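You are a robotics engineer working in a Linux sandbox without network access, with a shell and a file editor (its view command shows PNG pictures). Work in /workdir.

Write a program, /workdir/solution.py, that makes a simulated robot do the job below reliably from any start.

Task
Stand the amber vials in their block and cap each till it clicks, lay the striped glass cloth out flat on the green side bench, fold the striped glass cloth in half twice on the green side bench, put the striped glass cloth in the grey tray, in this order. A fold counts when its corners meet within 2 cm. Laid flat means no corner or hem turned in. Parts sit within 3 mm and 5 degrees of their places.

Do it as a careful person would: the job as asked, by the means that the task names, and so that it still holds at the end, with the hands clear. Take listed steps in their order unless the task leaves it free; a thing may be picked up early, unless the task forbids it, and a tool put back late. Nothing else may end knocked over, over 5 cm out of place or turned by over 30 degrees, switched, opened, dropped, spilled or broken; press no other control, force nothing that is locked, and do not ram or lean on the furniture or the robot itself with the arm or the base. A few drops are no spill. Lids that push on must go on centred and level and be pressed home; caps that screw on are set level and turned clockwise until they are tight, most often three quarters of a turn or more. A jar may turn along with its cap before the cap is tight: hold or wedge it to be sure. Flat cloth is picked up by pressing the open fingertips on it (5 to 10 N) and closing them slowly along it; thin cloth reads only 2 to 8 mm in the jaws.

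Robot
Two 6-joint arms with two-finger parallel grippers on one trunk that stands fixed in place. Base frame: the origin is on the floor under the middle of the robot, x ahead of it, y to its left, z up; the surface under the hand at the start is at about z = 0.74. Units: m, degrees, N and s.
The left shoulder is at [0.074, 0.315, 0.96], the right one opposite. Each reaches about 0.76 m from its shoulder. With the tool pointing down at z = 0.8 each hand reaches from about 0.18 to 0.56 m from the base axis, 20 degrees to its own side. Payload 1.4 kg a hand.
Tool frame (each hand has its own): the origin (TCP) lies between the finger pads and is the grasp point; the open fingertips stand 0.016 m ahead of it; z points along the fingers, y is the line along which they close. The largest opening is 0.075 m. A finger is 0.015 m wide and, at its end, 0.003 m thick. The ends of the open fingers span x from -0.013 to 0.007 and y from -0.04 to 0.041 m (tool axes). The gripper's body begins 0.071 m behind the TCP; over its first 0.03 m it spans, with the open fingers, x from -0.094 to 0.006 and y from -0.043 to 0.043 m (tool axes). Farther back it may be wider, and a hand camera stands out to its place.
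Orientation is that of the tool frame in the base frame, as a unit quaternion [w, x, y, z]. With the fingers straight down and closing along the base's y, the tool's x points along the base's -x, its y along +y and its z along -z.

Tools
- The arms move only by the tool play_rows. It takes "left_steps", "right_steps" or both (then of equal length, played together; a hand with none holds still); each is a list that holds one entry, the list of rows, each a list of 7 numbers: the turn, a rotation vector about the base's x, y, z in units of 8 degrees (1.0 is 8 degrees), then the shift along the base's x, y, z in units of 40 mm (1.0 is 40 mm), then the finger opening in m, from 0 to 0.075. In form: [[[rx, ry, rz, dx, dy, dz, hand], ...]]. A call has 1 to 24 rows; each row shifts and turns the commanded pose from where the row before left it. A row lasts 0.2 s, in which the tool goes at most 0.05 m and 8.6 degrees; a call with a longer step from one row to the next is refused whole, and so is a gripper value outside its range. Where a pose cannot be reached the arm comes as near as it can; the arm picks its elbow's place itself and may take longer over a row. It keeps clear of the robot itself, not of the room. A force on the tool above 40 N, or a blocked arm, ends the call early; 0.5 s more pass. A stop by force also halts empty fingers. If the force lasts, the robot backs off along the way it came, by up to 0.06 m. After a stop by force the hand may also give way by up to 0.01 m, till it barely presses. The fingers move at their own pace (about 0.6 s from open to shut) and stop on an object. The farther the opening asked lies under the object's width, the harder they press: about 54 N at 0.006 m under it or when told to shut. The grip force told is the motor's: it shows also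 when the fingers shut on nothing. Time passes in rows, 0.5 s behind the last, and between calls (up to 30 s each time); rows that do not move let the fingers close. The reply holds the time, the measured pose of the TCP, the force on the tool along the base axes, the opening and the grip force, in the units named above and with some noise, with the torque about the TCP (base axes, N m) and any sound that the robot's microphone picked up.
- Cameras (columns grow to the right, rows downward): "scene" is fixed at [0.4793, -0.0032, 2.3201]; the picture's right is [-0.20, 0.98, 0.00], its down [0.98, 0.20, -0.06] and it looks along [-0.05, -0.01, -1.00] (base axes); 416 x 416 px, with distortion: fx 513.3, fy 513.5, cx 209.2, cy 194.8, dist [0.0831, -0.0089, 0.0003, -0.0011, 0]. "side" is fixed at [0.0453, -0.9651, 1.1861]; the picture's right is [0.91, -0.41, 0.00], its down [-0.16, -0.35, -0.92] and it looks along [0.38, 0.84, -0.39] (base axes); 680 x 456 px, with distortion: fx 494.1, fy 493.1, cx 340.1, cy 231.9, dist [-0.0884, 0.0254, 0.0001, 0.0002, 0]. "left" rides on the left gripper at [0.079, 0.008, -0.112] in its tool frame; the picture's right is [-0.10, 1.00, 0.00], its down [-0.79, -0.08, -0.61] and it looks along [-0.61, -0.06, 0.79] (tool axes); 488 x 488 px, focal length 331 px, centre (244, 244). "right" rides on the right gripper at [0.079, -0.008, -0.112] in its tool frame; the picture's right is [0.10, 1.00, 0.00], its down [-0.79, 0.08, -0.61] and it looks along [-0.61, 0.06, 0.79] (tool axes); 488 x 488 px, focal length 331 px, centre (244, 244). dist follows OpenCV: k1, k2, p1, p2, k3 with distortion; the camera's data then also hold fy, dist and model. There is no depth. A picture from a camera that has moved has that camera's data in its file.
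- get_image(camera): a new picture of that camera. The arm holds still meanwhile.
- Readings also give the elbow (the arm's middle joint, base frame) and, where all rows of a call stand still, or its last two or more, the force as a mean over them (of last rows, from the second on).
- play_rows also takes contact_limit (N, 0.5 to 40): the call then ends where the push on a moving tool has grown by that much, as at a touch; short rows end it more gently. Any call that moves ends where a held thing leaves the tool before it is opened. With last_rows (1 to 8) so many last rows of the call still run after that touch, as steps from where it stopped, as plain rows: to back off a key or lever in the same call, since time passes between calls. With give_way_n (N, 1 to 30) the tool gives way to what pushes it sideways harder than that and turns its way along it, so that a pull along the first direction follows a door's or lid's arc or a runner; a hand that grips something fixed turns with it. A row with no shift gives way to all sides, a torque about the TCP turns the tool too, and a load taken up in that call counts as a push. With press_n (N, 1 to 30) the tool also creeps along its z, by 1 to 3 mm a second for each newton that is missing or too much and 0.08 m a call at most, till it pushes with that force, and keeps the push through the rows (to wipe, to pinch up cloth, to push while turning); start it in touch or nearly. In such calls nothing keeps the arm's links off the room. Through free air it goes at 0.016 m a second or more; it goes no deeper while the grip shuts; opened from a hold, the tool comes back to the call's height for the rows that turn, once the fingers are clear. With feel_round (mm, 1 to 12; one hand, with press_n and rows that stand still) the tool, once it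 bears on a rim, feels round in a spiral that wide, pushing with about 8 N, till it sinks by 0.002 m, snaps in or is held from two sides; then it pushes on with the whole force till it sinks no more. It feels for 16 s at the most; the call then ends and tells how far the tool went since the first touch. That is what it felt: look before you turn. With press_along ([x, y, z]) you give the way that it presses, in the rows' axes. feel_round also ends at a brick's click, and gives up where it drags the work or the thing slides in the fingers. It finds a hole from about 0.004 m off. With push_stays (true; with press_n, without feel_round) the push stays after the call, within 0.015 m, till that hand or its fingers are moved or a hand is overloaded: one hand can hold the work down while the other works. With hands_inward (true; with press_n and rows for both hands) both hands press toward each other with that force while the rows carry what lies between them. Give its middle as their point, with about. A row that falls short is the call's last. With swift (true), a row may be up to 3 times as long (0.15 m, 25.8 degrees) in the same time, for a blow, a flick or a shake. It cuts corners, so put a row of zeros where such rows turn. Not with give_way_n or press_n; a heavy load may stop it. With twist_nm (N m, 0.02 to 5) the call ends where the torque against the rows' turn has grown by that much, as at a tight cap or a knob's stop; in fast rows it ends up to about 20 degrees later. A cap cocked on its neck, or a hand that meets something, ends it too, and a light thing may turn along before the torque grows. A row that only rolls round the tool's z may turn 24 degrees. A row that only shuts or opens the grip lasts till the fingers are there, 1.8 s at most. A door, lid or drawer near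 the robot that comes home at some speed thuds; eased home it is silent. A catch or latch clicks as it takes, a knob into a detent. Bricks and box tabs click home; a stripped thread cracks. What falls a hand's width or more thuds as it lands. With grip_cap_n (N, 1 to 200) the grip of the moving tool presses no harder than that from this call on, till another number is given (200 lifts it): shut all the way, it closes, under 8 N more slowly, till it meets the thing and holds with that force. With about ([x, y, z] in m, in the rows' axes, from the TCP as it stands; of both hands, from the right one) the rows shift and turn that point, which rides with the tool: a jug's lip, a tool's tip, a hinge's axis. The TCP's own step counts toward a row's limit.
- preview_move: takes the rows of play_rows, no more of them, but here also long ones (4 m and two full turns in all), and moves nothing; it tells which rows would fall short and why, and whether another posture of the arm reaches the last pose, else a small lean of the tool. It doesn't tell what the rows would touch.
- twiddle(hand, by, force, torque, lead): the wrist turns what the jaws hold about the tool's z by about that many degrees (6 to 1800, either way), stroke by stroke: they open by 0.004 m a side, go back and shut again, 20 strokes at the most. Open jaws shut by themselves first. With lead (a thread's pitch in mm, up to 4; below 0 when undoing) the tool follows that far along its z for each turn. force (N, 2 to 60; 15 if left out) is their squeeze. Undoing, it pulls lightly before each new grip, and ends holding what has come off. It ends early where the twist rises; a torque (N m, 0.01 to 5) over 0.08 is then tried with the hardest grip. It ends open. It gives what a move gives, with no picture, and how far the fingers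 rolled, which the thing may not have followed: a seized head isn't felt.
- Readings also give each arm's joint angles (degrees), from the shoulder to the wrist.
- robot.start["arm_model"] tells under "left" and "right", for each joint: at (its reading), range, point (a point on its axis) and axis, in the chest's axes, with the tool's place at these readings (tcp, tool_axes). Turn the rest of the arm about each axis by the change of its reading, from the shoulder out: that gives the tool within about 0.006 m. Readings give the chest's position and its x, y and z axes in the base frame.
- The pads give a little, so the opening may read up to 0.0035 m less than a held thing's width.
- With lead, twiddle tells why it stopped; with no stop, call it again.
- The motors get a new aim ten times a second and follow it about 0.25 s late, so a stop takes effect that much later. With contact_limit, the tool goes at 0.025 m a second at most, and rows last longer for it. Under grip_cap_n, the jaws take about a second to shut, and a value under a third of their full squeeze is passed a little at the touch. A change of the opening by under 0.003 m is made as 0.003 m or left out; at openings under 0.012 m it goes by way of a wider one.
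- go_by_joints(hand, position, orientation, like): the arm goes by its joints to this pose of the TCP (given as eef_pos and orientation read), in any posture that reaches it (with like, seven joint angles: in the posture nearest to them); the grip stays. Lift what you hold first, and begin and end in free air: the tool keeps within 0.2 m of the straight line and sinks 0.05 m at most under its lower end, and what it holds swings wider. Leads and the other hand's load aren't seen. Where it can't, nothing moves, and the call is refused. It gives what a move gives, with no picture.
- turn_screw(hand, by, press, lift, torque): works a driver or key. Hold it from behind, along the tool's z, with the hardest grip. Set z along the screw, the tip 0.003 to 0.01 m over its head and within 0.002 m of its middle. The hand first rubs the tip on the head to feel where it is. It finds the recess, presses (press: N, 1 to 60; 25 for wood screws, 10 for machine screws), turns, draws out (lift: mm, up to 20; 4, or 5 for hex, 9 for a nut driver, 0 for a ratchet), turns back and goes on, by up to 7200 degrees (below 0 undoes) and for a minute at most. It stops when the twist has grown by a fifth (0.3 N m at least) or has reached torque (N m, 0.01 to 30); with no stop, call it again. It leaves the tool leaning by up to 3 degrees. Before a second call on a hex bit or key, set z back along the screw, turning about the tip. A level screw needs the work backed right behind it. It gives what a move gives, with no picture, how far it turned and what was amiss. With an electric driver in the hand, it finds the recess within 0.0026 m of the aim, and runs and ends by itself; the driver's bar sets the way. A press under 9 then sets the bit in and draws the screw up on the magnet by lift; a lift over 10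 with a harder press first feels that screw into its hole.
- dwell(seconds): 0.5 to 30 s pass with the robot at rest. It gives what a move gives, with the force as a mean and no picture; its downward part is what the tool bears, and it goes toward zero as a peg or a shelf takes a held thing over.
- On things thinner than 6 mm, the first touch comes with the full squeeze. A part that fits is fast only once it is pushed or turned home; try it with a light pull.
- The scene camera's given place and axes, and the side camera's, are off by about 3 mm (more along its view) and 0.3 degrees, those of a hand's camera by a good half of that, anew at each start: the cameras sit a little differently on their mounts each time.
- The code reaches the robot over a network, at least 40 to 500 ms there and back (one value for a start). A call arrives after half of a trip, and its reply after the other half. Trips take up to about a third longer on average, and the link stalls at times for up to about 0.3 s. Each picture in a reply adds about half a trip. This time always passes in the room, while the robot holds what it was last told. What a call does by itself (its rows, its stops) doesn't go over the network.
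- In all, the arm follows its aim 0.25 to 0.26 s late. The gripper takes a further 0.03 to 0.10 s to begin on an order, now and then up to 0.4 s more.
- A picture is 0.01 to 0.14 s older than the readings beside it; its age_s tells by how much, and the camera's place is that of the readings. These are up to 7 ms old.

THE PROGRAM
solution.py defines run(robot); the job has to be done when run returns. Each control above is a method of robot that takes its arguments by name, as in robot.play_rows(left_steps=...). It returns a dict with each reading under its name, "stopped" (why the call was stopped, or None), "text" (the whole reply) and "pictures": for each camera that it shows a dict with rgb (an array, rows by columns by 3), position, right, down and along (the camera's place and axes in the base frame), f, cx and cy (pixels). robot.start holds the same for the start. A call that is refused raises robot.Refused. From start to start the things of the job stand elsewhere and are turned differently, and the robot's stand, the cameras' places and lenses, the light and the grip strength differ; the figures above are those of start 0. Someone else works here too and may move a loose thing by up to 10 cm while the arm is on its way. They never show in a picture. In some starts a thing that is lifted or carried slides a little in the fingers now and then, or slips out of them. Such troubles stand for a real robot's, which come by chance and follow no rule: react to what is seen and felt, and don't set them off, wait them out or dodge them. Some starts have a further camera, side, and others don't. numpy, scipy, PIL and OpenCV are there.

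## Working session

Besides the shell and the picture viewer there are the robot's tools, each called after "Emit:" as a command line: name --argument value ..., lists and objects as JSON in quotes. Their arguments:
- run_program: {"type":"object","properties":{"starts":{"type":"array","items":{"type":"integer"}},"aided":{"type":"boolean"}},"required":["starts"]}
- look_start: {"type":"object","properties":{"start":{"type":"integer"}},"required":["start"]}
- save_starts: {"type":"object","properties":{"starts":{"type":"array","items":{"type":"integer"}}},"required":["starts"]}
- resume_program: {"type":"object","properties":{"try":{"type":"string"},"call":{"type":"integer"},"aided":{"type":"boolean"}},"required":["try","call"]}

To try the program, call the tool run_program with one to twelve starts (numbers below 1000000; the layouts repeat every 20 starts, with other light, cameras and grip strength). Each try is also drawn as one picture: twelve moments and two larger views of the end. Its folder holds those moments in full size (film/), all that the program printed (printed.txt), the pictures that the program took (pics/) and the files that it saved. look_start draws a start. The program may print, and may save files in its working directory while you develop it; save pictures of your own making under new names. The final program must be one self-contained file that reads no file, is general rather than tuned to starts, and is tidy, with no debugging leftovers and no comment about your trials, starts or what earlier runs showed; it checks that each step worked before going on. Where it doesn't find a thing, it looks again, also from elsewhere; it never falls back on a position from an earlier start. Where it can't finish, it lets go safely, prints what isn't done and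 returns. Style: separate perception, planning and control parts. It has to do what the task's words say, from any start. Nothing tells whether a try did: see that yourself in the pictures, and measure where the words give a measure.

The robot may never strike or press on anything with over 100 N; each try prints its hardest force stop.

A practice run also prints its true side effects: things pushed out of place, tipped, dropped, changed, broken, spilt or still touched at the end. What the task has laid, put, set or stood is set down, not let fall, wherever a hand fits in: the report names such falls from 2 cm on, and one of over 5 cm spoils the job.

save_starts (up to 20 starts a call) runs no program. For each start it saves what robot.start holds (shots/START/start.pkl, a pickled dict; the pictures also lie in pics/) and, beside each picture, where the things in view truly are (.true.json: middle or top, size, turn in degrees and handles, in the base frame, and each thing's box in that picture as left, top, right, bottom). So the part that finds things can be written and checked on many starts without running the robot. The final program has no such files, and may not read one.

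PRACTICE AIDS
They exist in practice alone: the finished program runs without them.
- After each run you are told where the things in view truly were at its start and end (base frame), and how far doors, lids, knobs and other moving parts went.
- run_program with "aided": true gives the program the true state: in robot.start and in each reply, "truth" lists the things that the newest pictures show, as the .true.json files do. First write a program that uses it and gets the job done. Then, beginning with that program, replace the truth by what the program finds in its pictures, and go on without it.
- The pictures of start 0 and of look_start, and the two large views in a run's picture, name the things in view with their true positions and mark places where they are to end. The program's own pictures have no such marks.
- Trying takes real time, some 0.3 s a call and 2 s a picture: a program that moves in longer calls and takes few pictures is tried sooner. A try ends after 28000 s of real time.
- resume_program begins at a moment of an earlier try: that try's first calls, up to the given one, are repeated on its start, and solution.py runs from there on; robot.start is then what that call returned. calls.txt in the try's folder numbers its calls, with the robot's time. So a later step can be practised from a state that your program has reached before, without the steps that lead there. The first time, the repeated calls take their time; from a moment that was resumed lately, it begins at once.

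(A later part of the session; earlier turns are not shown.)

Emit:
run_program --starts '[9,29,49,69,18,38,58,78,21,50,64,85]' --aided true

```text
start 9: the program ran to its end; ended at 685 s after 378 calls; force stops 0; side effects: none; picture: runs/018_start9/film.png
truly, at the start (base frame, m): amber vial middle [0.523, 0.394, 0.766], turned 145.0 degrees; amber vial middle [0.408, 0.372, 0.766], turned 6.0 degrees; amber vial middle [0.633, 0.032, 0.766], turned 15.0 degrees; amber vial middle [0.244, 0.224, 0.766], turned 166.0 degrees; white snap cap middle [0.333, 0.451, 0.746], turned 93.0 degrees; white snap cap middle [0.492, 0.165, 0.746], turned 51.0 degrees; white snap cap middle [0.295, 0.215, 0.746], turned -14.0 degrees; white snap cap middle [0.605, 0.186, 0.746], turned -94.0 degrees; striped glass cloth middle [0.403, -0.215, 0.763], its own corners [[0.511, -0.236, 0.741], [0.452, -0.331, 0.741], [0.393, -0.2, 0.781], [0.354, -0.07, 0.741]], 25% lying open; green side bench top [0.492, -0.14, 0.74], turned -90.0 degrees; grey tray top [0.505, -0.545, 0.744], turned -94.0 degrees; long vial block middle [0.392, 0.23, 0.751], turned -90.0 degrees
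truly, at the end (base frame, m): amber vial middle [0.523, 0.394, 0.766], turned 145.0 degrees; amber vial middle [0.408, 0.372, 0.766], turned 6.0 degrees; amber vial middle [0.633, 0.032, 0.766], turned 15.0 degrees; amber vial middle [0.244, 0.224, 0.766], turned 166.0 degrees; white snap cap middle [0.333, 0.451, 0.746], turned 93.0 degrees; white snap cap middle [0.492, 0.165, 0.746], turned 51.0 degrees; white snap cap middle [0.295, 0.215, 0.746], turned -14.0 degrees; white snap cap middle [0.605, 0.186, 0.746], turned -94.0 degrees; striped glass cloth middle [0.298, -0.197, 0.758], its own corners [[0.217, -0.196, 0.754], [0.233, -0.194, 0.776], [0.395, -0.087, 0.747], [0.384, -0.118, 0.747]], 23% lying open; green side bench top [0.492, -0.14, 0.74], turned -90.0 degrees; grey tray top [0.505, -0.545, 0.744], turned -94.0 degrees; grey tray middle [0.505, -0.545, 0.755], turned -94.0 degrees; long vial block middle [0.392, 0.23, 0.751], turned -90.0 degrees

start 29: the program ran to its end; ended at 653 s after 357 calls; force stops 0; side effects: none; picture: runs/018_start29/film.png
truly, at the start (base frame, m): amber vial middle [0.523, 0.394, 0.766], turned 145.0 degrees; amber vial middle [0.408, 0.372, 0.766], turned 6.0 degrees; amber vial middle [0.633, 0.032, 0.766], turned 15.0 degrees; amber vial middle [0.244, 0.224, 0.766], turned 166.0 degrees; white snap cap middle [0.333, 0.451, 0.746], turned 93.0 degrees; white snap cap middle [0.492, 0.165, 0.746], turned 51.0 degrees; white snap cap middle [0.295, 0.215, 0.746], turned -14.0 degrees; white snap cap middle [0.605, 0.186, 0.746], turned -94.0 degrees; striped glass cloth middle [0.403, -0.215, 0.763], its own corners [[0.511, -0.236, 0.741], [0.452, -0.331, 0.741], [0.393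, -0.2, 0.781], [0.354, -0.07, 0.741]], 25% lying open; green side bench top [0.492, -0.14, 0.74], turned -90.0 degrees; grey tray top [0.505, -0.545, 0.744], turned -94.0 degrees; long vial block middle [0.392, 0.23, 0.751], turned -90.0 degrees
truly, at the end (base frame, m): amber vial middle [0.523, 0.394, 0.766], turned 145.0 degrees; amber vial middle [0.408, 0.372, 0.766], turned 6.0 degrees; amber vial middle [0.633, 0.032, 0.766], turned 15.0 degrees; amber vial middle [0.244, 0.224, 0.766], turned 166.0 degrees; white snap cap middle [0.333, 0.451, 0.746], turned 93.0 degrees; white snap cap middle [0.492, 0.165, 0.746], turned 51.0 degrees; white snap cap middle [0.295, 0.215, 0.746], turned -14.0 degrees; white snap cap middle [0.605, 0.186, 0.746], turned -94.0 degrees; striped glass cloth middle [0.315, 0.029, 0.759], its own corners [[0.33, 0.015, 0.741], [0.388, -0.091, 0.746], [0.29, 0.048, 0.755], [0.363, 0.055, 0.769]], 23% lying open; green side bench top [0.492, -0.14, 0.74], turned -90.0 degrees; grey tray top [0.505, -0.545, 0.744], turned -94.0 degrees; grey tray middle [0.505, -0.545, 0.755], turned -94.0 degrees; long vial block middle [0.392, 0.23, 0.751], turned -90.0 degrees

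start 49: the program ran to its end; ended at 582 s after 371 calls; force stops 0; side effects: none; picture: runs/018_start49/film.png
truly, at the start (base frame, m): amber vial middle [0.523, 0.394, 0.766], turned 145.0 degrees; amber vial middle [0.408, 0.372, 0.766], turned 6.0 degrees; amber vial middle [0.633, 0.032, 0.766], turned 15.0 degrees; amber vial middle [0.244, 0.224, 0.766], turned 166.0 degrees; white snap cap middle [0.333, 0.451, 0.746], turned 93.0 degrees; white snap cap middle [0.492, 0.165, 0.746], turned 51.0 degrees; white snap cap middle [0.295, 0.215, 0.746], turned -14.0 degrees; white snap cap middle [0.605, 0.186, 0.746], turned -94.0 degrees; striped glass cloth middle [0.403, -0.215, 0.763], its own corners [[0.511, -0.236, 0.741], [0.452, -0.331, 0.741], [0.393, -0.2, 0.781], [0.354, -0.07, 0.741]], 25% lying open; green side bench top [0.492, -0.14, 0.74], turned -90.0 degrees; grey tray top [0.505, -0.545, 0.744], turned -94.0 degrees; long vial block middle [0.392, 0.23, 0.751], turned -90.0 degrees
truly, at the end (base frame, m): amber vial middle [0.523, 0.394, 0.766], turned 145.0 degrees; amber vial middle [0.408, 0.372, 0.766], turned 6.0 degrees; amber vial middle [0.633, 0.032, 0.766], turned 15.0 degrees; amber vial middle [0.244, 0.224, 0.766], turned 166.0 degrees; white snap cap middle [0.333, 0.451, 0.746], turned 93.0 degrees; white snap cap middle [0.492, 0.165, 0.746], turned 51.0 degrees; white snap cap middle [0.295, 0.215, 0.746], turned -14.0 degrees; white snap cap middle [0.605, 0.186, 0.746], turned -94.0 degrees; striped glass cloth middle [0.517, -0.553, 0.76], its own corners [[0.568, -0.569, 0.777], [0.623, -0.55, 0.746], [0.645, -0.509, 0.747], [0.506, -0.514, 0.745]], 26% lying open; green side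 bench top [0.492, -0.14, 0.74], turned -90.0 degrees; grey tray top [0.505, -0.545, 0.744], turned -94.0 degrees; grey tray middle [0.505, -0.545, 0.755], turned -94.0 degrees; long vial block middle [0.392, 0.23, 0.751], turned -90.0 degrees

start 69: the program ran to its end; ended at 750 s after 383 calls; force stops 0; side effects: none; picture: runs/018_start69/film.png
truly, at the start (base frame, m): amber vial middle [0.523, 0.394, 0.766], turned 145.0 degrees; amber vial middle [0.408, 0.372, 0.766], turned 6.0 degrees; amber vial middle [0.633, 0.032, 0.766], turned 15.0 degrees; amber vial middle [0.244, 0.224, 0.766], turned 166.0 degrees; white snap cap middle [0.333, 0.451, 0.746], turned 93.0 degrees; white snap cap middle [0.492, 0.165, 0.746], turned 51.0 degrees; white snap cap middle [0.295, 0.215, 0.746], turned -14.0 degrees; white snap cap middle [0.605, 0.186, 0.746], turned -94.0 degrees; striped glass cloth middle [0.403, -0.215, 0.763], its own corners [[0.511, -0.236, 0.741], [0.452, -0.331, 0.741], [0.393, -0.2, 0.781], [0.354, -0.07, 0.741]], 25% lying open; green side bench top [0.492, -0.14, 0.74], turned -90.0 degrees; grey tray top [0.505, -0.545, 0.744], turned -94.0 degrees; long vial block middle [0.392, 0.23, 0.751], turned -90.0 degrees
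truly, at the end (base frame, m): amber vial middle [0.523, 0.394, 0.766], turned 145.0 degrees; amber vial middle [0.408, 0.372, 0.766], turned 6.0 degrees; amber vial middle [0.633, 0.032, 0.766], turned 15.0 degrees; amber vial middle [0.244, 0.224, 0.766], turned 166.0 degrees; white snap cap middle [0.333, 0.451, 0.746], turned 93.0 degrees; white snap cap middle [0.492, 0.165, 0.746], turned 51.0 degrees; white snap cap middle [0.295, 0.215, 0.746], turned -14.0 degrees; white snap cap middle [0.605, 0.186, 0.746], turned -94.0 degrees; striped glass cloth middle [0.324, -0.148, 0.751], its own corners [[0.244, -0.258, 0.741], [0.402, -0.082, 0.752], [0.366, 0.028, 0.745], [0.395, -0.27, 0.748]], 26% lying open; green side bench top [0.492, -0.14, 0.74], turned -90.0 degrees; grey tray top [0.505, -0.545, 0.744], turned -94.0 degrees; grey tray middle [0.505, -0.545, 0.755], turned -94.0 degrees; long vial block middle [0.392, 0.23, 0.751], turned -90.0 degrees

start 18: the program ran to its end; ended at 480 s after 306 calls; force stops 0; side effects: none; picture: runs/018_start18/film.png
truly, at the start (base frame, m): amber vial middle [0.415, 0.571, 0.766], turned -3.0 degrees; amber vial middle [0.334, 0.459, 0.766], turned 7.0 degrees; amber vial middle [0.418, 0.4, 0.766], turned 104.0 degrees; amber vial middle [0.485, 0.53, 0.766], turned -175.0 degrees; white snap cap middle [0.326, 0.281, 0.746], turned -18.0 degrees; white snap cap middle [0.351, 0.355, 0.746], turned 41.0 degrees; white snap cap middle [0.385, 0.458, 0.746], turned -88.0 degrees; white snap cap middle [0.616, 0.37, 0.746], turned 100.0 degrees; striped glass cloth middle [0.52, 0.01, 0.762], its own corners [[0.621, 0.027, 0.741], [0.6, -0.076, 0.746], [0.477, 0.024, 0.754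], [0.429, 0.136, 0.745]], 27% lying open; green side bench top [0.592, 0.01, 0.74], turned -90.0 degrees; grey tray top [0.558, -0.298, 0.744], turned -90.0 degrees; long vial block middle [0.492, 0.38, 0.751], turned -90.0 degrees
truly, at the end (base frame, m): amber vial middle [0.415, 0.571, 0.766], turned -3.0 degrees; amber vial middle [0.334, 0.459, 0.766], turned 7.0 degrees; amber vial middle [0.418, 0.4, 0.766], turned 104.0 degrees; amber vial middle [0.485, 0.53, 0.766], turned -175.0 degrees; white snap cap middle [0.326, 0.281, 0.746], turned -18.0 degrees; white snap cap middle [0.351, 0.355, 0.746], turned 41.0 degrees; white snap cap middle [0.385, 0.458, 0.746], turned -88.0 degrees; white snap cap middle [0.616, 0.37, 0.746], turned 100.0 degrees; striped glass cloth middle [0.552, -0.296, 0.754], its own corners [[0.608, -0.361, 0.751], [0.643, -0.344, 0.745], [0.664, -0.372, 0.757], [0.668, -0.361, 0.752]], 24% lying open; green side bench top [0.592, 0.01, 0.74], turned -90.0 degrees; grey tray top [0.556, -0.302, 0.744], turned -89.0 degrees; grey tray middle [0.556, -0.302, 0.755], turned -89.0 degrees; long vial block middle [0.492, 0.38, 0.751], turned -90.0 degrees

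start 38: the program ran to its end; ended at 628 s after 458 calls; force stops 0; side effects: glass cloth on the floor; picture: runs/018_start38/film.png
truly, at the start (base frame, m): amber vial middle [0.415, 0.571, 0.766], turned -3.0 degrees; amber vial middle [0.334, 0.459, 0.766], turned 7.0 degrees; amber vial middle [0.418, 0.4, 0.766], turned 104.0 degrees; amber vial middle [0.485, 0.53, 0.766], turned -175.0 degrees; white snap cap middle [0.326, 0.281, 0.746], turned -18.0 degrees; white snap cap middle [0.351, 0.355, 0.746], turned 41.0 degrees; white snap cap middle [0.385, 0.458, 0.746], turned -88.0 degrees; white snap cap middle [0.616, 0.37, 0.746], turned 100.0 degrees; striped glass cloth middle [0.52, 0.01, 0.762], its own corners [[0.621, 0.027, 0.741], [0.6, -0.076, 0.746], [0.477, 0.024, 0.754], [0.429, 0.136, 0.745]], 27% lying open; green side bench top [0.592, 0.01, 0.74], turned -90.0 degrees; grey tray top [0.558, -0.298, 0.744], turned -90.0 degrees; long vial block middle [0.492, 0.38, 0.751], turned -90.0 degrees
truly, at the end (base frame, m): amber vial middle [0.415, 0.571, 0.766], turned -3.0 degrees; amber vial middle [0.334, 0.459, 0.766], turned 7.0 degrees; amber vial middle [0.418, 0.4, 0.766], turned 104.0 degrees; amber vial middle [0.485, 0.53, 0.766], turned -175.0 degrees; white snap cap middle [0.326, 0.281, 0.746], turned -18.0 degrees; white snap cap middle [0.351, 0.355, 0.746], turned 41.0 degrees; white snap cap middle [0.385, 0.458, 0.746], turned -88.0 degrees; white snap cap middle [0.616, 0.37, 0.746], turned 100.0 degrees; striped glass cloth middle [0.272, -0.003, 0.036], its own corners [[0.151, 0.109, 0.054], [0.337, 0.065, 0.001], [0.227, 0.015, 0.001], [0.28, 0.04, 0.001]], 15% lying open; green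 side bench top [0.592, 0.01, 0.74], turned -90.0 degrees; grey tray top [0.562, -0.378, 0.744], turned -89.0 degrees; grey tray middle [0.562, -0.378, 0.755], turned -89.0 degrees; long vial block middle [0.492, 0.38, 0.751], turned -90.0 degrees

start 58: the program ran to its end; ended at 627 s after 451 calls; force stops 0; side effects: glass cloth on the floor; picture: runs/018_start58/film.png
truly, at the start (base frame, m): amber vial middle [0.415, 0.571, 0.766], turned -3.0 degrees; amber vial middle [0.334, 0.459, 0.766], turned 7.0 degrees; amber vial middle [0.418, 0.4, 0.766], turned 104.0 degrees; amber vial middle [0.485, 0.53, 0.766], turned -175.0 degrees; white snap cap middle [0.326, 0.281, 0.746], turned -18.0 degrees; white snap cap middle [0.351, 0.355, 0.746], turned 41.0 degrees; white snap cap middle [0.385, 0.458, 0.746], turned -88.0 degrees; white snap cap middle [0.616, 0.37, 0.746], turned 100.0 degrees; striped glass cloth middle [0.52, 0.01, 0.762], its own corners [[0.621, 0.027, 0.741], [0.6, -0.076, 0.746], [0.477, 0.024, 0.754], [0.429, 0.136, 0.745]], 27% lying open; green side bench top [0.592, 0.01, 0.74], turned -90.0 degrees; grey tray top [0.558, -0.298, 0.744], turned -90.0 degrees; long vial block middle [0.492, 0.38, 0.751], turned -90.0 degrees; grey tray middle [0.558, -0.298, 0.755], turned -90.0 degrees
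truly, at the end (base frame, m): amber vial middle [0.415, 0.571, 0.766], turned -3.0 degrees; amber vial middle [0.334, 0.459, 0.766], turned 7.0 degrees; amber vial middle [0.418, 0.4, 0.766], turned 104.0 degrees; amber vial middle [0.485, 0.53, 0.766], turned -175.0 degrees; white snap cap middle [0.326, 0.281, 0.746], turned -18.0 degrees; white snap cap middle [0.351, 0.355, 0.746], turned 41.0 degrees; white snap cap middle [0.385, 0.458, 0.746], turned -88.0 degrees; white snap cap middle [0.616, 0.37, 0.746], turned 100.0 degrees; striped glass cloth middle [0.242, -0.069, 0.037], its own corners [[0.058, -0.162, 0.053], [0.203, 0.031, 0.047], [0.324, -0.005, 0.001], [0.367, -0.092, 0.011]], 22% lying open; green side bench top [0.592, 0.01, 0.74], turned -90.0 degrees; grey tray top [0.561, -0.376, 0.744], turned -89.0 degrees; grey tray middle [0.561, -0.376, 0.755], turned -89.0 degrees; long vial block middle [0.492, 0.38, 0.751], turned -90.0 degrees

start 78: the program ran to its end; ended at 662 s after 382 calls; force stops 0; side effects: none; picture: runs/018_start78/film.png
truly, at the start (base frame, m): amber vial middle [0.415, 0.571, 0.766], turned -3.0 degrees; amber vial middle [0.334, 0.459, 0.766], turned 7.0 degrees; amber vial middle [0.418, 0.4, 0.766], turned 104.0 degrees; amber vial middle [0.485, 0.53, 0.766], turned -175.0 degrees; white snap cap middle [0.326, 0.281, 0.746], turned -18.0 degrees; white snap cap middle [0.351, 0.355, 0.746], turned 41.0 degrees; white snap cap middle [0.385, 0.458, 0.746], turned -88.0 degrees; white snap cap middle [0.616, 0.37, 0.746], turned 100.0 degrees; striped glass cloth middle [0.52, 0.01, 0.762], its own corners [[0.621, 0.027, 0.741], [0.6, -0.076, 0.746], [0.477, 0.024, 0.754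], [0.429, 0.136, 0.745]], 27% lying open; grey tray top [0.558, -0.298, 0.744], turned -90.0 degrees; long vial block middle [0.492, 0.38, 0.751], turned -90.0 degrees
truly, at the end (base frame, m): amber vial middle [0.415, 0.571, 0.766], turned -3.0 degrees; amber vial middle [0.334, 0.459, 0.766], turned 7.0 degrees; amber vial middle [0.418, 0.4, 0.766], turned 104.0 degrees; amber vial middle [0.485, 0.53, 0.766], turned -175.0 degrees; white snap cap middle [0.326, 0.281, 0.746], turned -18.0 degrees; white snap cap middle [0.351, 0.355, 0.746], turned 41.0 degrees; white snap cap middle [0.385, 0.458, 0.746], turned -88.0 degrees; white snap cap middle [0.616, 0.37, 0.746], turned 100.0 degrees; striped glass cloth middle [0.405, -0.054, 0.754], its own corners [[0.555, 0.006, 0.75], [0.437, -0.066, 0.753], [0.384, 0.001, 0.757], [0.422, 0.007, 0.741]], 24% lying open; green side bench top [0.592, 0.01, 0.74], turned -90.0 degrees; grey tray top [0.559, -0.377, 0.744], turned -90.0 degrees; grey tray middle [0.559, -0.377, 0.755], turned -90.0 degrees; long vial block middle [0.492, 0.38, 0.751], turned -90.0 degrees

start 21: the program ran to its end; ended at 729 s after 429 calls; force stops 0; side effects: none; picture: runs/018_start21/film.png
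truly, at the start (base frame, m): amber vial middle [0.39, 0.589, 0.766], turned -47.0 degrees; amber vial middle [0.596, 0.54, 0.766], turned -127.0 degrees; amber vial middle [0.554, 0.588, 0.766], turned 1.0 degrees; amber vial middle [0.515, 0.471, 0.766], turned -142.0 degrees; white snap cap middle [0.446, 0.196, 0.746], turned 1.0 degrees; white snap cap middle [0.294, 0.512, 0.746], turned -32.0 degrees; white snap cap middle [0.317, 0.378, 0.746], turned 79.0 degrees; white snap cap middle [0.262, 0.36, 0.746], turned 68.0 degrees; striped glass cloth middle [0.484, 0.062, 0.76], its own corners [[0.588, 0.021, 0.741], [0.509, -0.054, 0.762], [0.453, 0.102, 0.785], [0.49, 0.187, 0.741]], 23% lying open; green side bench top [0.542, 0.01, 0.74], turned -90.0 degrees; grey tray top [0.496, -0.39, 0.744], turned -80.0 degrees; long vial block middle [0.442, 0.38, 0.751], turned -90.0 degrees
truly, at the end (base frame, m): amber vial middle [0.39, 0.589, 0.766], turned -47.0 degrees; amber vial middle [0.596, 0.54, 0.766], turned -127.0 degrees; amber vial middle [0.554, 0.588, 0.766], turned 1.0 degrees; amber vial middle [0.515, 0.471, 0.766], turned -142.0 degrees; white snap cap middle [0.457, 0.202, 0.746], turned -7.0 degrees; white snap cap middle [0.294, 0.512, 0.746], turned -32.0 degrees; white snap cap middle [0.317, 0.378, 0.746], turned 79.0 degrees; white snap cap middle [0.262, 0.36, 0.746], turned 68.0 degrees; striped glass cloth middle [0.441, 0.015, 0.742], its own corners [[0.605, 0.247, 0.747], [0.284, 0.245, 0.748], [0.29, -0.222, 0.749], [0.606, -0.208, 0.741]], 94% lying open; green side bench top [0.542, 0.01, 0.74], turned -90.0 degrees; grey tray top [0.5, -0.388, 0.744], turned -88.0 degrees; grey tray middle [0.5, -0.388, 0.755],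 turned -88.0 degrees; long vial block middle [0.442, 0.38, 0.751], turned -90.0 degrees

start 50: the program ran to its end; ended at 709 s after 397 calls; force stops 0; side effects: none; picture: runs/018_start50/film.png
truly, at the start (base frame, m): amber vial middle [0.547, 0.601, 0.766], turned 95.0 degrees; amber vial middle [0.438, 0.768, 0.766], turned -45.0 degrees; amber vial middle [0.282, 0.803, 0.766], turned 100.0 degrees; amber vial middle [0.566, 0.736, 0.766], turned -168.0 degrees; white snap cap middle [0.317, 0.576, 0.746], turned -165.0 degrees; white snap cap middle [0.291, 0.678, 0.746], turned -72.0 degrees; white snap cap middle [0.506, 0.534, 0.746], turned -97.0 degrees; white snap cap middle [0.394, 0.395, 0.746], turned -45.0 degrees; striped glass cloth middle [0.405, 0.214, 0.762], its own corners [[0.516, 0.213, 0.741], [0.479, 0.123, 0.741], [0.381, 0.224, 0.754], [0.354, 0.362, 0.743]], 25% lying open; green side bench top [0.492, 0.26, 0.74], turned -90.0 degrees; grey tray top [0.52, -0.15, 0.744], turned -116.0 degrees; long vial block middle [0.392, 0.63, 0.751], turned -90.0 degrees; grey tray middle [0.52, -0.15, 0.755], turned -116.0 degrees
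truly, at the end (base frame, m): amber vial middle [0.547, 0.601, 0.766], turned 95.0 degrees; amber vial middle [0.438, 0.768, 0.766], turned -45.0 degrees; amber vial middle [0.282, 0.803, 0.766], turned 100.0 degrees; amber vial middle [0.566, 0.736, 0.766], turned -168.0 degrees; white snap cap middle [0.317, 0.576, 0.746], turned -165.0 degrees; white snap cap middle [0.291, 0.678, 0.746], turned -72.0 degrees; white snap cap middle [0.506, 0.534, 0.746], turned -97.0 degrees; white snap cap middle [0.413, 0.471, 0.746], turned -26.0 degrees; striped glass cloth middle [0.32, 0.261, 0.758], its own corners [[0.373, 0.102, 0.742], [0.371, 0.409, 0.755], [0.226, 0.314, 0.744], [0.29, 0.266, 0.759]], 21% lying open; green side bench top [0.492, 0.26, 0.74], turned -90.0 degrees; grey tray top [0.519, -0.155, 0.744], turned -92.0 degrees; grey tray middle [0.519, -0.155, 0.755], turned -92.0 degrees; long vial block middle [0.392, 0.63, 0.751], turned -90.0 degrees

start 64: the program ran to its end; ended at 634 s after 362 calls; force stops 0; side effects: glass cloth on the floor; picture: runs/018_start64/film.png
truly, at the start (base frame, m): amber vial middle [0.343, 0.385, 0.766], turned -177.0 degrees; amber vial middle [0.585, 0.19, 0.766], turned 149.0 degrees; amber vial middle [0.355, 0.505, 0.766], turned -74.0 degrees; amber vial middle [0.368, 0.283, 0.766], turned 83.0 degrees; white snap cap middle [0.422, 0.194, 0.746], turned -39.0 degrees; white snap cap middle [0.353, 0.214, 0.746], turned 129.0 degrees; white snap cap middle [0.435, 0.528, 0.746], turned 178.0 degrees; white snap cap middle [0.635, 0.428, 0.746], turned -114.0 degrees; striped glass cloth middle [0.466, 0.012, 0.761], its own corners [[0.581, -0.015, 0.741], [0.501, -0.1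, 0.746], [0.477, 0.011, 0.805], [0.438, 0.166, 0.745]], 25% lying open; green side bench top [0.542, -0.04, 0.74], turned -90.0 degrees; grey tray top [0.43, -0.48, 0.744], turned -91.0 degrees; long vial block middle [0.442, 0.33, 0.751], turned -90.0 degrees
truly, at the end (base frame, m): amber vial middle [0.343, 0.385, 0.766], turned -177.0 degrees; amber vial middle [0.585, 0.19, 0.766], turned 149.0 degrees; amber vial middle [0.355, 0.505, 0.766], turned -74.0 degrees; amber vial middle [0.368, 0.283, 0.766], turned 83.0 degrees; white snap cap middle [0.422, 0.194, 0.746], turned -39.0 degrees; white snap cap middle [0.353, 0.214, 0.746], turned 129.0 degrees; white snap cap middle [0.435, 0.528, 0.746], turned 178.0 degrees; white snap cap middle [0.635, 0.428, 0.746], turned -114.0 degrees; green side bench top [0.542, -0.04, 0.74], turned -90.0 degrees; grey tray top [0.43, -0.48, 0.744], turned -91.0 degrees; grey tray middle [0.43, -0.48, 0.755], turned -91.0 degrees; long vial block middle [0.442, 0.33, 0.751], turned -90.0 degrees

start 85: the program ran to its end; ended at 644 s after 362 calls; force stops 0; side effects: none; picture: runs/018_start85/film.png
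truly, at the start (base frame, m): amber vial middle [0.258, 0.205, 0.766], turned -9.0 degrees; amber vial middle [0.273, 0.491, 0.766], turned -31.0 degrees; amber vial middle [0.413, 0.296, 0.766], turned -133.0 degrees; amber vial middle [0.57, 0.171, 0.766], turned 60.0 degrees; white snap cap middle [0.489, 0.101, 0.746], turned 49.0 degrees; white snap cap middle [0.411, 0.352, 0.746], turned 86.0 degrees; white snap cap middle [0.316, 0.122, 0.746], turned 114.0 degrees; white snap cap middle [0.25, 0.27, 0.746], turned -152.0 degrees; striped glass cloth middle [0.382, -0.09, 0.762], its own corners [[0.491, -0.076, 0.741], [0.468, -0.182, 0.741], [0.373, -0.079, 0.777], [0.285, 0.022, 0.741]], 28% lying open; grey tray top [0.391, -0.409, 0.744], turned -105.0 degrees; long vial block middle [0.342, 0.28, 0.751], turned -90.0 degrees; grey tray middle [0.391, -0.409, 0.755], turned -105.0 degrees
truly, at the end (base frame, m): amber vial middle [0.258, 0.205, 0.766], turned -9.0 degrees; amber vial middle [0.273, 0.491, 0.766], turned -31.0 degrees; amber vial middle [0.413, 0.296, 0.766], turned -133.0 degrees; amber vial middle [0.57, 0.171, 0.766], turned 60.0 degrees; white snap cap middle [0.489, 0.101, 0.746], turned 49.0 degrees; white snap cap middle [0.411, 0.352, 0.746], turned 86.0 degrees; white snap cap middle [0.338, 0.114, 0.746], turned 134.0 degrees; white snap cap middle [0.25, 0.27, 0.746], turned -152.0 degrees; striped glass cloth middle [0.287, -0.206, 0.759], its own corners [[0.337, -0.097, 0.745], [0.373, -0.05, 0.751], [0.317, -0.233, 0.794], [0.253, -0.214, 0.782]], 24% lying open; green side bench top [0.442, -0.09, 0.74], turned -90.0 degrees; grey tray top [0.394, -0.475, 0.744], turned -90.0 degrees; grey tray middle [0.394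, -0.475, 0.755], turned -90.0 degrees; long vial block middle [0.342, 0.28, 0.751], turned -90.0 degrees
```

```bash
cd /workdir/runs; for s in 9 29 49 69 18 38 58 78 21 50 64 85; do echo "== $s"; grep -E "^(Q|TROUBLE|  taut|  tail|gap|real|Traceback|tray)" 018_start$s/note.txt | sed -e 's/TROUBLE the/!/' -e 's/  */ /g' | awk '{ if ($1=="Q") printf "\nQ%s |", $2; else printf " %s;", $0}' | cut -c1-260; echo; done
```

```text
== 9
 tray [ 0.5054 -0.5434 -0.0676] 1.00 0 False; gap (np.float64(-0.40824105127527777), np.float64(0.14462550007393388)) -0.13180777560067194;
Q0.25 |  tail 0.149;  tail 0.292;  taut 0.450 0.428;  tail 0.220;  taut 0.425 0.408;  tail 0.163;  tail 0.289;  taut 0.500 0.483; ! cloth's diagonal was not found;
Q0.23 |  tail 0.000;  tail 0.153;  tail 0.222; ! hands were stopped: left hand out of reach, approached as far as the arm can;
Q0.25 |  tail 0.215;  taut 0.475 0.451;  tail 0.248;  taut 0.475 0.457;  tail 0.000;  tail 0.348;  taut 0.475 0.460; ! cloth's diagonal was not found;
Q0.19 |  tail 0.186; ! hands were stopped: left hand out of reach, approached as far as the arm can;
Q0.24 |  tail 0.154;  tail 0.337;  taut 0.500 0.475;  tail 0.250;  taut 0.500 0.482;  tail 0.186; ! hands were stopped: left hand out of reach, approached as far as the arm can; real time 1960.0372924804688;

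== 29
 tray [ 0.5066 -0.5412 -0.0649] 0.97 0 False; gap (np.float64(-0.4064353883108852), np.float64(0.145275059736411)) -0.13058016428723712;
Q0.24 |  tail 0.151;  tail 0.306;  taut 0.450 0.425;  tail 0.286;  taut 0.575 0.559; ! fingers did not catch the cloth;
Q0.35 |  tail 0.000;  tail 0.276;  taut 0.400 0.374;  tail 0.297;  taut 0.575 0.557; ! fingers did not catch the cloth;
Q0.28 | ! hands were stopped: right hand out of reach, approached as far as the arm can;
Q0.28 |  tail 0.209;  taut 0.575 0.552;  taut 0.300 0.279; ! hands did not get a long edge;
Q0.23 |  tail 0.134;  tail 0.283;  taut 0.425 0.402;  tail 0.194; ! hands were stopped: right hand out of reach, approached as far as the arm can;
Q0.23 |  tail 0.000;  tail 0.254; ! hands were stopped: right hand out of reach, approached as far as the arm can; real time 1785.7133302688599;

== 49
 tray [ 0.5069 -0.5425 -0.0674] 0.94 0 False; gap (np.float64(-0.4073869429899336), np.float64(0.14471366649207298)) -0.13133663824893033;
Q0.25 |  tail 0.000;  tail 0.315;  taut 0.475 0.455;  tail 0.303;  taut 0.525 0.500;  taut 0.400 0.371;
Q0.78 |  tail 0.166;  tail 0.324;  taut 0.475 0.460;  tail 0.273;  taut 0.550 0.527;  taut 0.425 0.399;
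Q0.93 | ! fingers did not catch the cloth;
Q0.95 |  taut 0.455 0.425;
Q0.96 | ! fingers did not catch the cloth;
Q0.94 | ! fingers did not catch the cloth;
Q0.94 |
Q0.49 |
Q0.26 | tray [ 0.505 -0.5431 -0.071 ] 0.97 0 False; real time 1537.6911008358002;

== 69
 tray [ 0.5066 -0.5433 -0.0681] 0.98 0 False; gap (np.float64(-0.4081487808283638), np.float64(0.14457837829764433)) -0.13178520126535975;
Q0.24 |  tail 0.191; ! hands were stopped: left hand out of reach, approached as far as the arm can;
Q0.25 |  tail 0.133;  tail 0.243;  taut 0.350 0.334;  tail 0.233;  taut 0.500 0.476;  tail 0.199;  taut 0.450 0.425; ! cloth's diagonal was not found;
Q0.21 |  tail 0.000;  tail 0.152;  tail 0.177; ! hands were stopped: left hand out of reach, approached as far as the arm can;
Q0.16 |  tail 0.000;  tail 0.227;  taut 0.400 0.378;  tail 0.265;  taut 0.525 0.500;  taut 0.400 0.382;
Q0.76 |  tail 0.281;  taut 0.500 0.483;  tail 0.125;  tail 0.290;  taut 0.375 0.355;  tail 0.239;  taut 0.600 0.577;  taut 0.300 0.276; ! hands did not get a long edge; real time 2234.644671678543;

== 18
 tray [ 0.557 -0.2945 0.0051] 1.00 0 False; tray [ 0.5617 -0.3752 0.0095] 1.00 0 False; gap (np.float64(-0.2487214188652824), np.float64(0.2941593246109154)) 0.022718952872816486;
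Q0.26 |  tail 0.234;  taut 0.425 0.401;  tail 0.000;  tail 0.307;  taut 0.450 0.433;  tail 0.239;  taut 0.575 0.559;  taut 0.450 0.425;
Q0.92 | ! fingers did not catch the cloth;
Q0.94 |  taut 0.480 0.448;
Q0.91 | ! fingers did not catch the cloth;
Q0.93 |
Q0.49 |
Q0.26 | tray [ 0.5616 -0.3743 0.0109] 0.98 0 False; tray [ 0.5561 -0.3005 0.0087] 1.00 0 False; real time 1200.331285238266;

== 38
 tray [ 0.5574 -0.2971 0.0024] 1.00 0 False; tray [ 0.5621 -0.378 0.0118] 1.00 0 False; gap (np.float64(-0.25122348193891453), np.float64(0.29335766832495713)) 0.021067093193021302;
Q0.26 |  tail 0.263;  taut 0.550 0.524;  taut 0.450 0.420;
Q0.45 |  tail 0.273;  taut 0.600 0.575; ! cloth was not found; ! cloth was not found; ! cloth was not found; ! cloth was not found; ! cloth was not found; ! cloth was not found; ! cloth was not found; ! cloth was not found; ! cloth was not found; ! cloth was n

== 58
 tray [ 0.5565 -0.2964 0.0027] 1.00 0 False; tray [ 0.5604 -0.3762 0.0076] 0.97 0 False; gap (np.float64(-0.25000053257009847), np.float64(0.29395100541392644)) 0.021975236421913985;
Q0.26 |  tail 0.259;  taut 0.525 0.502;  taut 0.425 0.409;
Q0.37 |  tail 0.203;  taut 0.425 0.408;  tail 0.148;  tail 0.367;  taut 0.500 0.480;  tail 0.261;  taut 0.575 0.556; ! cloth was not found; ! cloth was not found; ! cloth was not found; ! cloth was not found; ! cloth was not found; ! cloth was not found; ! clo

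== 78
 tray [ 0.557 -0.297 0.002] 1.00 0 False; tray [ 0.5589 -0.3771 0.0037] 0.95 0 False; gap (np.float64(-0.2515261605640446), np.float64(0.2934566479106733)) 0.020965243673314343;
Q0.26 |  tail 0.281;  taut 0.525 0.509;  taut 0.450 0.420;
Q0.44 |  tail 0.223;  taut 0.525 0.507;  taut 0.300 0.280; ! hands did not get a long edge;
Q0.23 |  tail 0.000;  tail 0.282;  taut 0.350 0.332;  tail 0.129;  tail 0.297;  taut 0.400 0.379;  tail 0.317;  taut 0.525 0.509;  taut 0.450 0.435;
Q0.48 |  tail 0.249;  taut 0.475 0.449;  tail 0.000;  tail 0.282;  taut 0.425 0.407;  tail 0.000;  tail 0.343;  taut 0.500 0.480; ! cloth's diagonal was not found; real time 1879.4248595237732;

== 21
 tray [ 0.495 -0.3902 0.1841] 0.99 0 False; tray [ 0.4993 -0.3877 0.0344] 0.98 0 False; gap (np.float64(-0.257495407951128), np.float64(0.29432234901208676)) 0.01841347053047937;
Q0.24 |  tail 0.214; ! fingers did not catch the cloth; ! hands were stopped: left hand out of reach, approached as far as the arm can;
Q0.19 |  tail 0.230;  taut 0.475 0.451;  tail 0.235;  taut 0.500 0.477;  tail 0.206; ! hands were stopped: left hand out of reach, approached as far as the arm can;
Q0.21 |  tail 0.153;  tail 0.291;  taut 0.425 0.396;  tail 0.176; ! fingers did not catch the cloth; ! hands were stopped: right hand out of reach, approached as far as the arm can; ! hands were stopped: stopped in row 3 (left hand): the arm was blocked (hand 
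Q0.16 |  tail 0.207;  taut 0.500 0.481;  tail 0.156;  tail 0.315;  taut 0.500 0.478;  tail 0.197; ! hands were stopped: right hand out of reach, approached as far as the arm can;
Q0.30 |  tail 0.000;  tail 0.300;  taut 0.425 0.403;  tail 0.000;  tail 0.237; ! hands were stopped: right hand out of reach, approached as far as the arm can;
Q0.18 |  tail 0.263;  taut 0.600 0.577;  taut 0.450 0.427; real time 2027.8705790042877;

== 50
 tray [ 0.5176 -0.1479 -0.4442] 0.91 0 False; tray [ 0.519 -0.1551 -0.0379] 0.98 0 False; gap (np.float64(-0.024312065158775792), np.float64(0.5408236996424558)) 0.25825581724184;
Q0.22 |  tail 0.107;  tail 0.291;  taut 0.450 0.422;  tail 0.308;  taut 0.575 0.555;  taut 0.450 0.424;
Q0.81 | ! fingers did not catch the cloth;
Q0.81 |  taut 0.426 0.397; TROUBLE a place is out of reach;
Q0.27 |  tail 0.215;  taut 0.400 0.379;  tail 0.208;  taut 0.425 0.407;  tail 0.192;  taut 0.450 0.430; ! cloth's diagonal was not found;
Q0.16 |  tail 0.000;  tail 0.253;  taut 0.375 0.351;  tail 0.192;  taut 0.525 0.508;  taut 0.425 0.406;
Q0.49 |  tail 0.219;  taut 0.525 0.501;  taut 0.300 0.258; ! hands did not get a long edge; real time 2071.0687720775604;

== 64
 tray [ 0.4264 -0.4753 -0.0101] 1.00 0 False; gap (np.float64(-0.3487718225244383), np.float64(0.24361079655191015)) -0.04338920344808987;
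Q0.24 |  tail 0.000;  tail 0.349;  taut 0.450 0.433;  tail 0.275;  taut 0.575 0.559;  taut 0.300 0.271; ! hands did not get a long edge;
Q0.21 |  tail 0.160;  tail 0.297;  taut 0.500 0.477;  tail 0.214; ! hands were stopped: right hand out of reach, approached as far as the arm can;
Q0.23 |  tail 0.152;  tail 0.326;  taut 0.450 0.420;  tail 0.147;  tail 0.304;  taut 0.425 0.408;  tail 0.253; TROUBLE a place is out of reach;
Q0.20 |  tail 0.000;  tail 0.304;  taut 0.475 0.450;  tail 0.285;  taut 0.550 0.532; ! cloth was not found; ! cloth was not found; real time 1895.0286469459534;

== 85
 tray [ 0.397 -0.4063 -0.2511] 1.00 0 False; tray [ 0.4011 -0.4729 0.0008] 0.75 0 False; gap (np.float64(-0.34777359442185096), np.float64(0.1955531151055564)) -0.07611023965814728;
Q0.26 |  tail 0.251;  taut 0.525 0.508;  taut 0.300 0.274; ! hands did not get a long edge;
Q0.17 |  tail 0.000;  tail 0.274; ! hands were stopped: right hand out of reach, approached as far as the arm can;
Q0.29 |  tail 0.210;  taut 0.450 0.433;  tail 0.000;  tail 0.303;  taut 0.425 0.401;  tail 0.229;  taut 0.475 0.450; ! cloth's diagonal was not found;
Q0.22 |  tail 0.000;  tail 0.332;  taut 0.425 0.396;  tail 0.133;  tail 0.290;  taut 0.425 0.403;  tail 0.221;  taut 0.450 0.430; ! cloth's diagonal was not found;
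Q0.19 |  tail 0.198; ! hands were stopped: left hand out of reach, approached as far as the arm can;
Q0.23 | ! hands were stopped: right hand out of reach, approached as far as the arm can; real time 1856.5746128559113;
```

```bash
cd /workdir/runs; head -60 018_start9/note.txt | cut -c1-210; ls 018_start9 | head -80 | tr '\n' ' '; cat ../dev/mo.py
```

```text
survey [0.94 0.95 0.96 0.86 1.   0.95 0.95 0.94 0.94 0.99] [ 0.3914  0.2309 -0.002 ] [ 0.5063 -0.5444 -0.0708] 0.19202431326306596 [-0.86  0.56]
{'mid': 0.05, 'lean': 45, 'second': 0.07, 'stow': 0}
tray [ 0.5054 -0.5434 -0.0676] 1.00 0 False
gap (np.float64(-0.40824105127527777), np.float64(0.14462550007393388)) -0.13180777560067194
T look # 35 t None [[511,-236,741],[452,-331,741],[393,-200,781],[354,-70,741]] 0.25 top 0.818 d01,32,03,12,02,13 111 141 228 149 129 278
Q 0.25 [112. 264. 166. 189.] [158. 138.  94. 106.] 49 34 False False 4
T tip # 36 t 37.9 [[511,-236,741],[452,-331,741],[393,-200,781],[354,-70,741]] 0.25 top 0.818 d01,32,03,12,02,13 111 141 228 149 129 278
  pressed ('right', array([-1., -0.,  1.]), -94, np.float64(6.6))
  lifted ('right', 0.0025)
  tail 0.149
T short # 47 t None [[302,-221,755],[296,-211,1006],[321,-88,741],[353,-157,741]] 0.21 top 1.034 d01,32,03,12,02,13 251 76 83 293 135 276
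  tail 0.292
T tip # 52 t None [[371,-115,745],[299,-210,873],[415,21,741],[453,-87,741]] 0.32 top 0.901 d01,32,03,12,02,13 174 114 86 290 142 237
  pressed ('left', array([ 1.,  1., -1.]), 78, np.float64(9.4))
  lifted ('left', 0.0022)
  taut 0.450 0.428
T taut # 68 t None [[421,-189,888],[439,-390,1061],[385,56,1025],[487,51,873]] 0.17 top 1.087 d01,32,03,12,02,13 265 183 249 450 283 481
  tail 0.220
T tip # 76 t None [[399,-67,742],[404,-86,778],[346,37,962],[225,47,819]] 0.18 top 1.016 d01,32,03,12,02,13 41 187 221 228 249 226
  pressed ('right', array([1., 0., 2.]), -29, np.float64(8.7))
  lifted ('right', 0.0029)
  taut 0.425 0.408
T taut # 90 t None [[404,-348,801],[427,-366,1082],[482,58,1017],[417,-53,935]] 0.18 top 1.082 d01,32,03,12,02,13 282 152 324 432 466 345
  tail 0.163
T short # 98 t None [[313,-146,775],[286,-220,1030],[339,-102,741],[370,-129,745]] 0.19 top 1.03 d01,32,03,12,02,13 266 41 66 316 61 310
  tail 0.289
T tip # 103 t None [[325,-76,744],[289,-219,912],[418,-11,741],[461,-62,741]] 0.31 top 0.912 d01,32,03,12,02,13 223 66 136 298 113 288
  pressed ('left', array([ 2., -4.,  4.]), 74, np.float64(6.1))
  lifted ('left', 0.002)
  taut 0.500 0.483
T taut # 121 t None [[385,-147,972],[428,-402,1080],[362,-87,816],[445,121,1010]] 0.21 top 1.08 d01,32,03,12,02,13 280 296 277 416 168 527
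TROUBLE the cloth's diagonal was not found
T look # 133 t None [[303,44,761],[473,-142,741],[404,26,762],[395,-44,754]] 0.23 top 0.781 d01,32,03,12,02,13 252 71 127 182 102 125
Q 0.23 [172. 182. 117. 227.] [ 90. 142.  70. 107.] 34 36 False False 4
T tip # 134 t 231.5 [[303,44,761],[473,-142,741],[404,26,762],[395,-44,754]] 0.23 top 0.781 d01,32,03,12,02,13 252 71 127 182 102 125
  pressed ('right', array([ 3., -0.,  2.]), 5, np.float64(7.5))
  lifted ('right', 0.0027)
  tail 0.000
T short # 147 t None [[204,-200,865],[287,-205,941],[178,-283,797],[251,-281,741]] 0.11 top 1.051 d01,32,03,12,02,13 112 92 155 196 110 216
  tail 0.153
T short # 152 t None [[248,-149,741],[297,-209,790],[275,-179,741],[362,-150,741]] 0.17 top 0.876 d01,32,03,12,02,13 91 91 114 61 40 100
  tail 0.222
T tip # 157 t None [[288,-96,765],[313,-197,783],[321,-131,741],[405,-74,741]] 0.21 top 0.809 d01,32,03,12,02,13 105 101 121 78 53 159
   #158 t=293.2 play_rows {'left hand out of reach, approached as far as the arm can': 'row 7 (row 7: the arm would meet the other arm; short by 0.018 m and 7.0 degrees)'}
TROUBLE the hands were stopped: left hand out of reach, approached as far as the arm can
T look # 171 t 308.2 [[290,-96,766],[316,-197,781],[321,-131,741],[405,-74,741]] 0.22 top 0.813 d01,32,03,12,02,13 105 101 119 77 53 157
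Q 0.25 [194. 201. 134. 202.] [ 60. 151. 132. 100.] 36 30 False False 4
T tip # 172 t 309.3 [[290,-96,766],[316,-197,781],[321,-131,741],[405,-74,741]] 0.22 top 0.813 d01,32,03,12,02,13 105 101 119 77 53 157
  pressed ('right', array([-0., -0.,  3.]), 110, np.float64(8.3))
  lifted ('right', 0.0076)
  tail 0.215
T tip # 185 t None [[402,-53,749],[290,-248,748],[268,-154,952],[274,-289,741]] 0.18 top 1.028 d01,32,03,12,02,13 224 250 268 225 263 44
  pressed ('left', array([-0.,  0.,  0.]), 54, np.float64(4.6))
  lifted ('left', 0.0029)
  taut 0.475 0.451
T taut # 202 t None [[428,85,1080],[394,-167,894],[504,-402,1015],[410,-249,785]] 0.12 top 1.08 d01,32,03,12,02,13 315 291 445 286 497 137
  tail 0.248
T tip # 210 t None [[283,68,1030],[306,43,757],[404,-131,743],[406,-19,741]] 0.18 top 1.03 d01,32,03,12,02,13 275 112 325 200 369 118
  pressed ('right', array([2., 0., 4.]), -41, np.float64(7.5))
  lifted ('right', 0.0023)
cal.pkl calls.txt film film.png log.pkl m035_look.png m036_tip.png m047_short.png m052_tip.png m076_tip.png m098_short.png m103_tip.png m133_look.png m134_tip.png m147_short.png m152_short.png m157_tip.png m171_look.png m172_tip.png m185_tip.png m210_tip.png m234_short.png m239_tip.png m268_look.png m269_tip.png m281_tip.png m297_look.png m298_tip.png m310_short.png m315_tip.png m340_tip.png m367_tip.png m375_end.png note.txt pics printed.txt s067_taut_side.png s089_taut_side.png s120_taut_side.png s201_taut_side.png s225_taut_side.png s255_taut_side.png s331_taut_side.png s358_taut_side.png s375_end_side.png s376_end_right.png solution.py import sys,cv2,numpy as np
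# usage: mo.py out cols size files...
out,cols,size=sys.argv[1],int(sys.argv[2]),int(sys.argv[3])
ims=[]
for f in sys.argv[4:]:
    im=cv2.imread(f); s=size/max(im.shape[:2]); im=cv2.resize(im,None,fx=s,fy=s,interpolation=cv2.INTER_CUBIC if s>1 else cv2.INTER_AREA)
    c=np.zeros((size,size,3),np.uint8); c[:im.shape[0],:im.shape[1]]=im[:size,:size]
    p=f.split('/'); cv2.putText(c,(p[1] if len(p)>2 else '')+' '+p[-1][:-4],(4,14),0,0.45,(0,255,255),1); ims.append(c)
while len(ims)%cols: ims.append(np.zeros((size,size,3),np.uint8))
cv2.imwrite(out,np.vstack([np.hstack(ims[i:i+cols]) for i in range(0,len(ims),cols)]))
```

```bash
cd /workdir; d=runs/018_start9; python3 dev/mo.py dev/m0.png 4 400 $d/m035_look.png $d/m036_tip.png $d/m047_short.png $d/m052_tip.png $d/s067_taut_side.png $d/m076_tip.png $d/s089_taut_side.png $d/m098_short.png $d/m103_tip.png $d/s120_taut_side.png $d/m134_tip.png $d/m147_short.png
```

```text
(no output)
```

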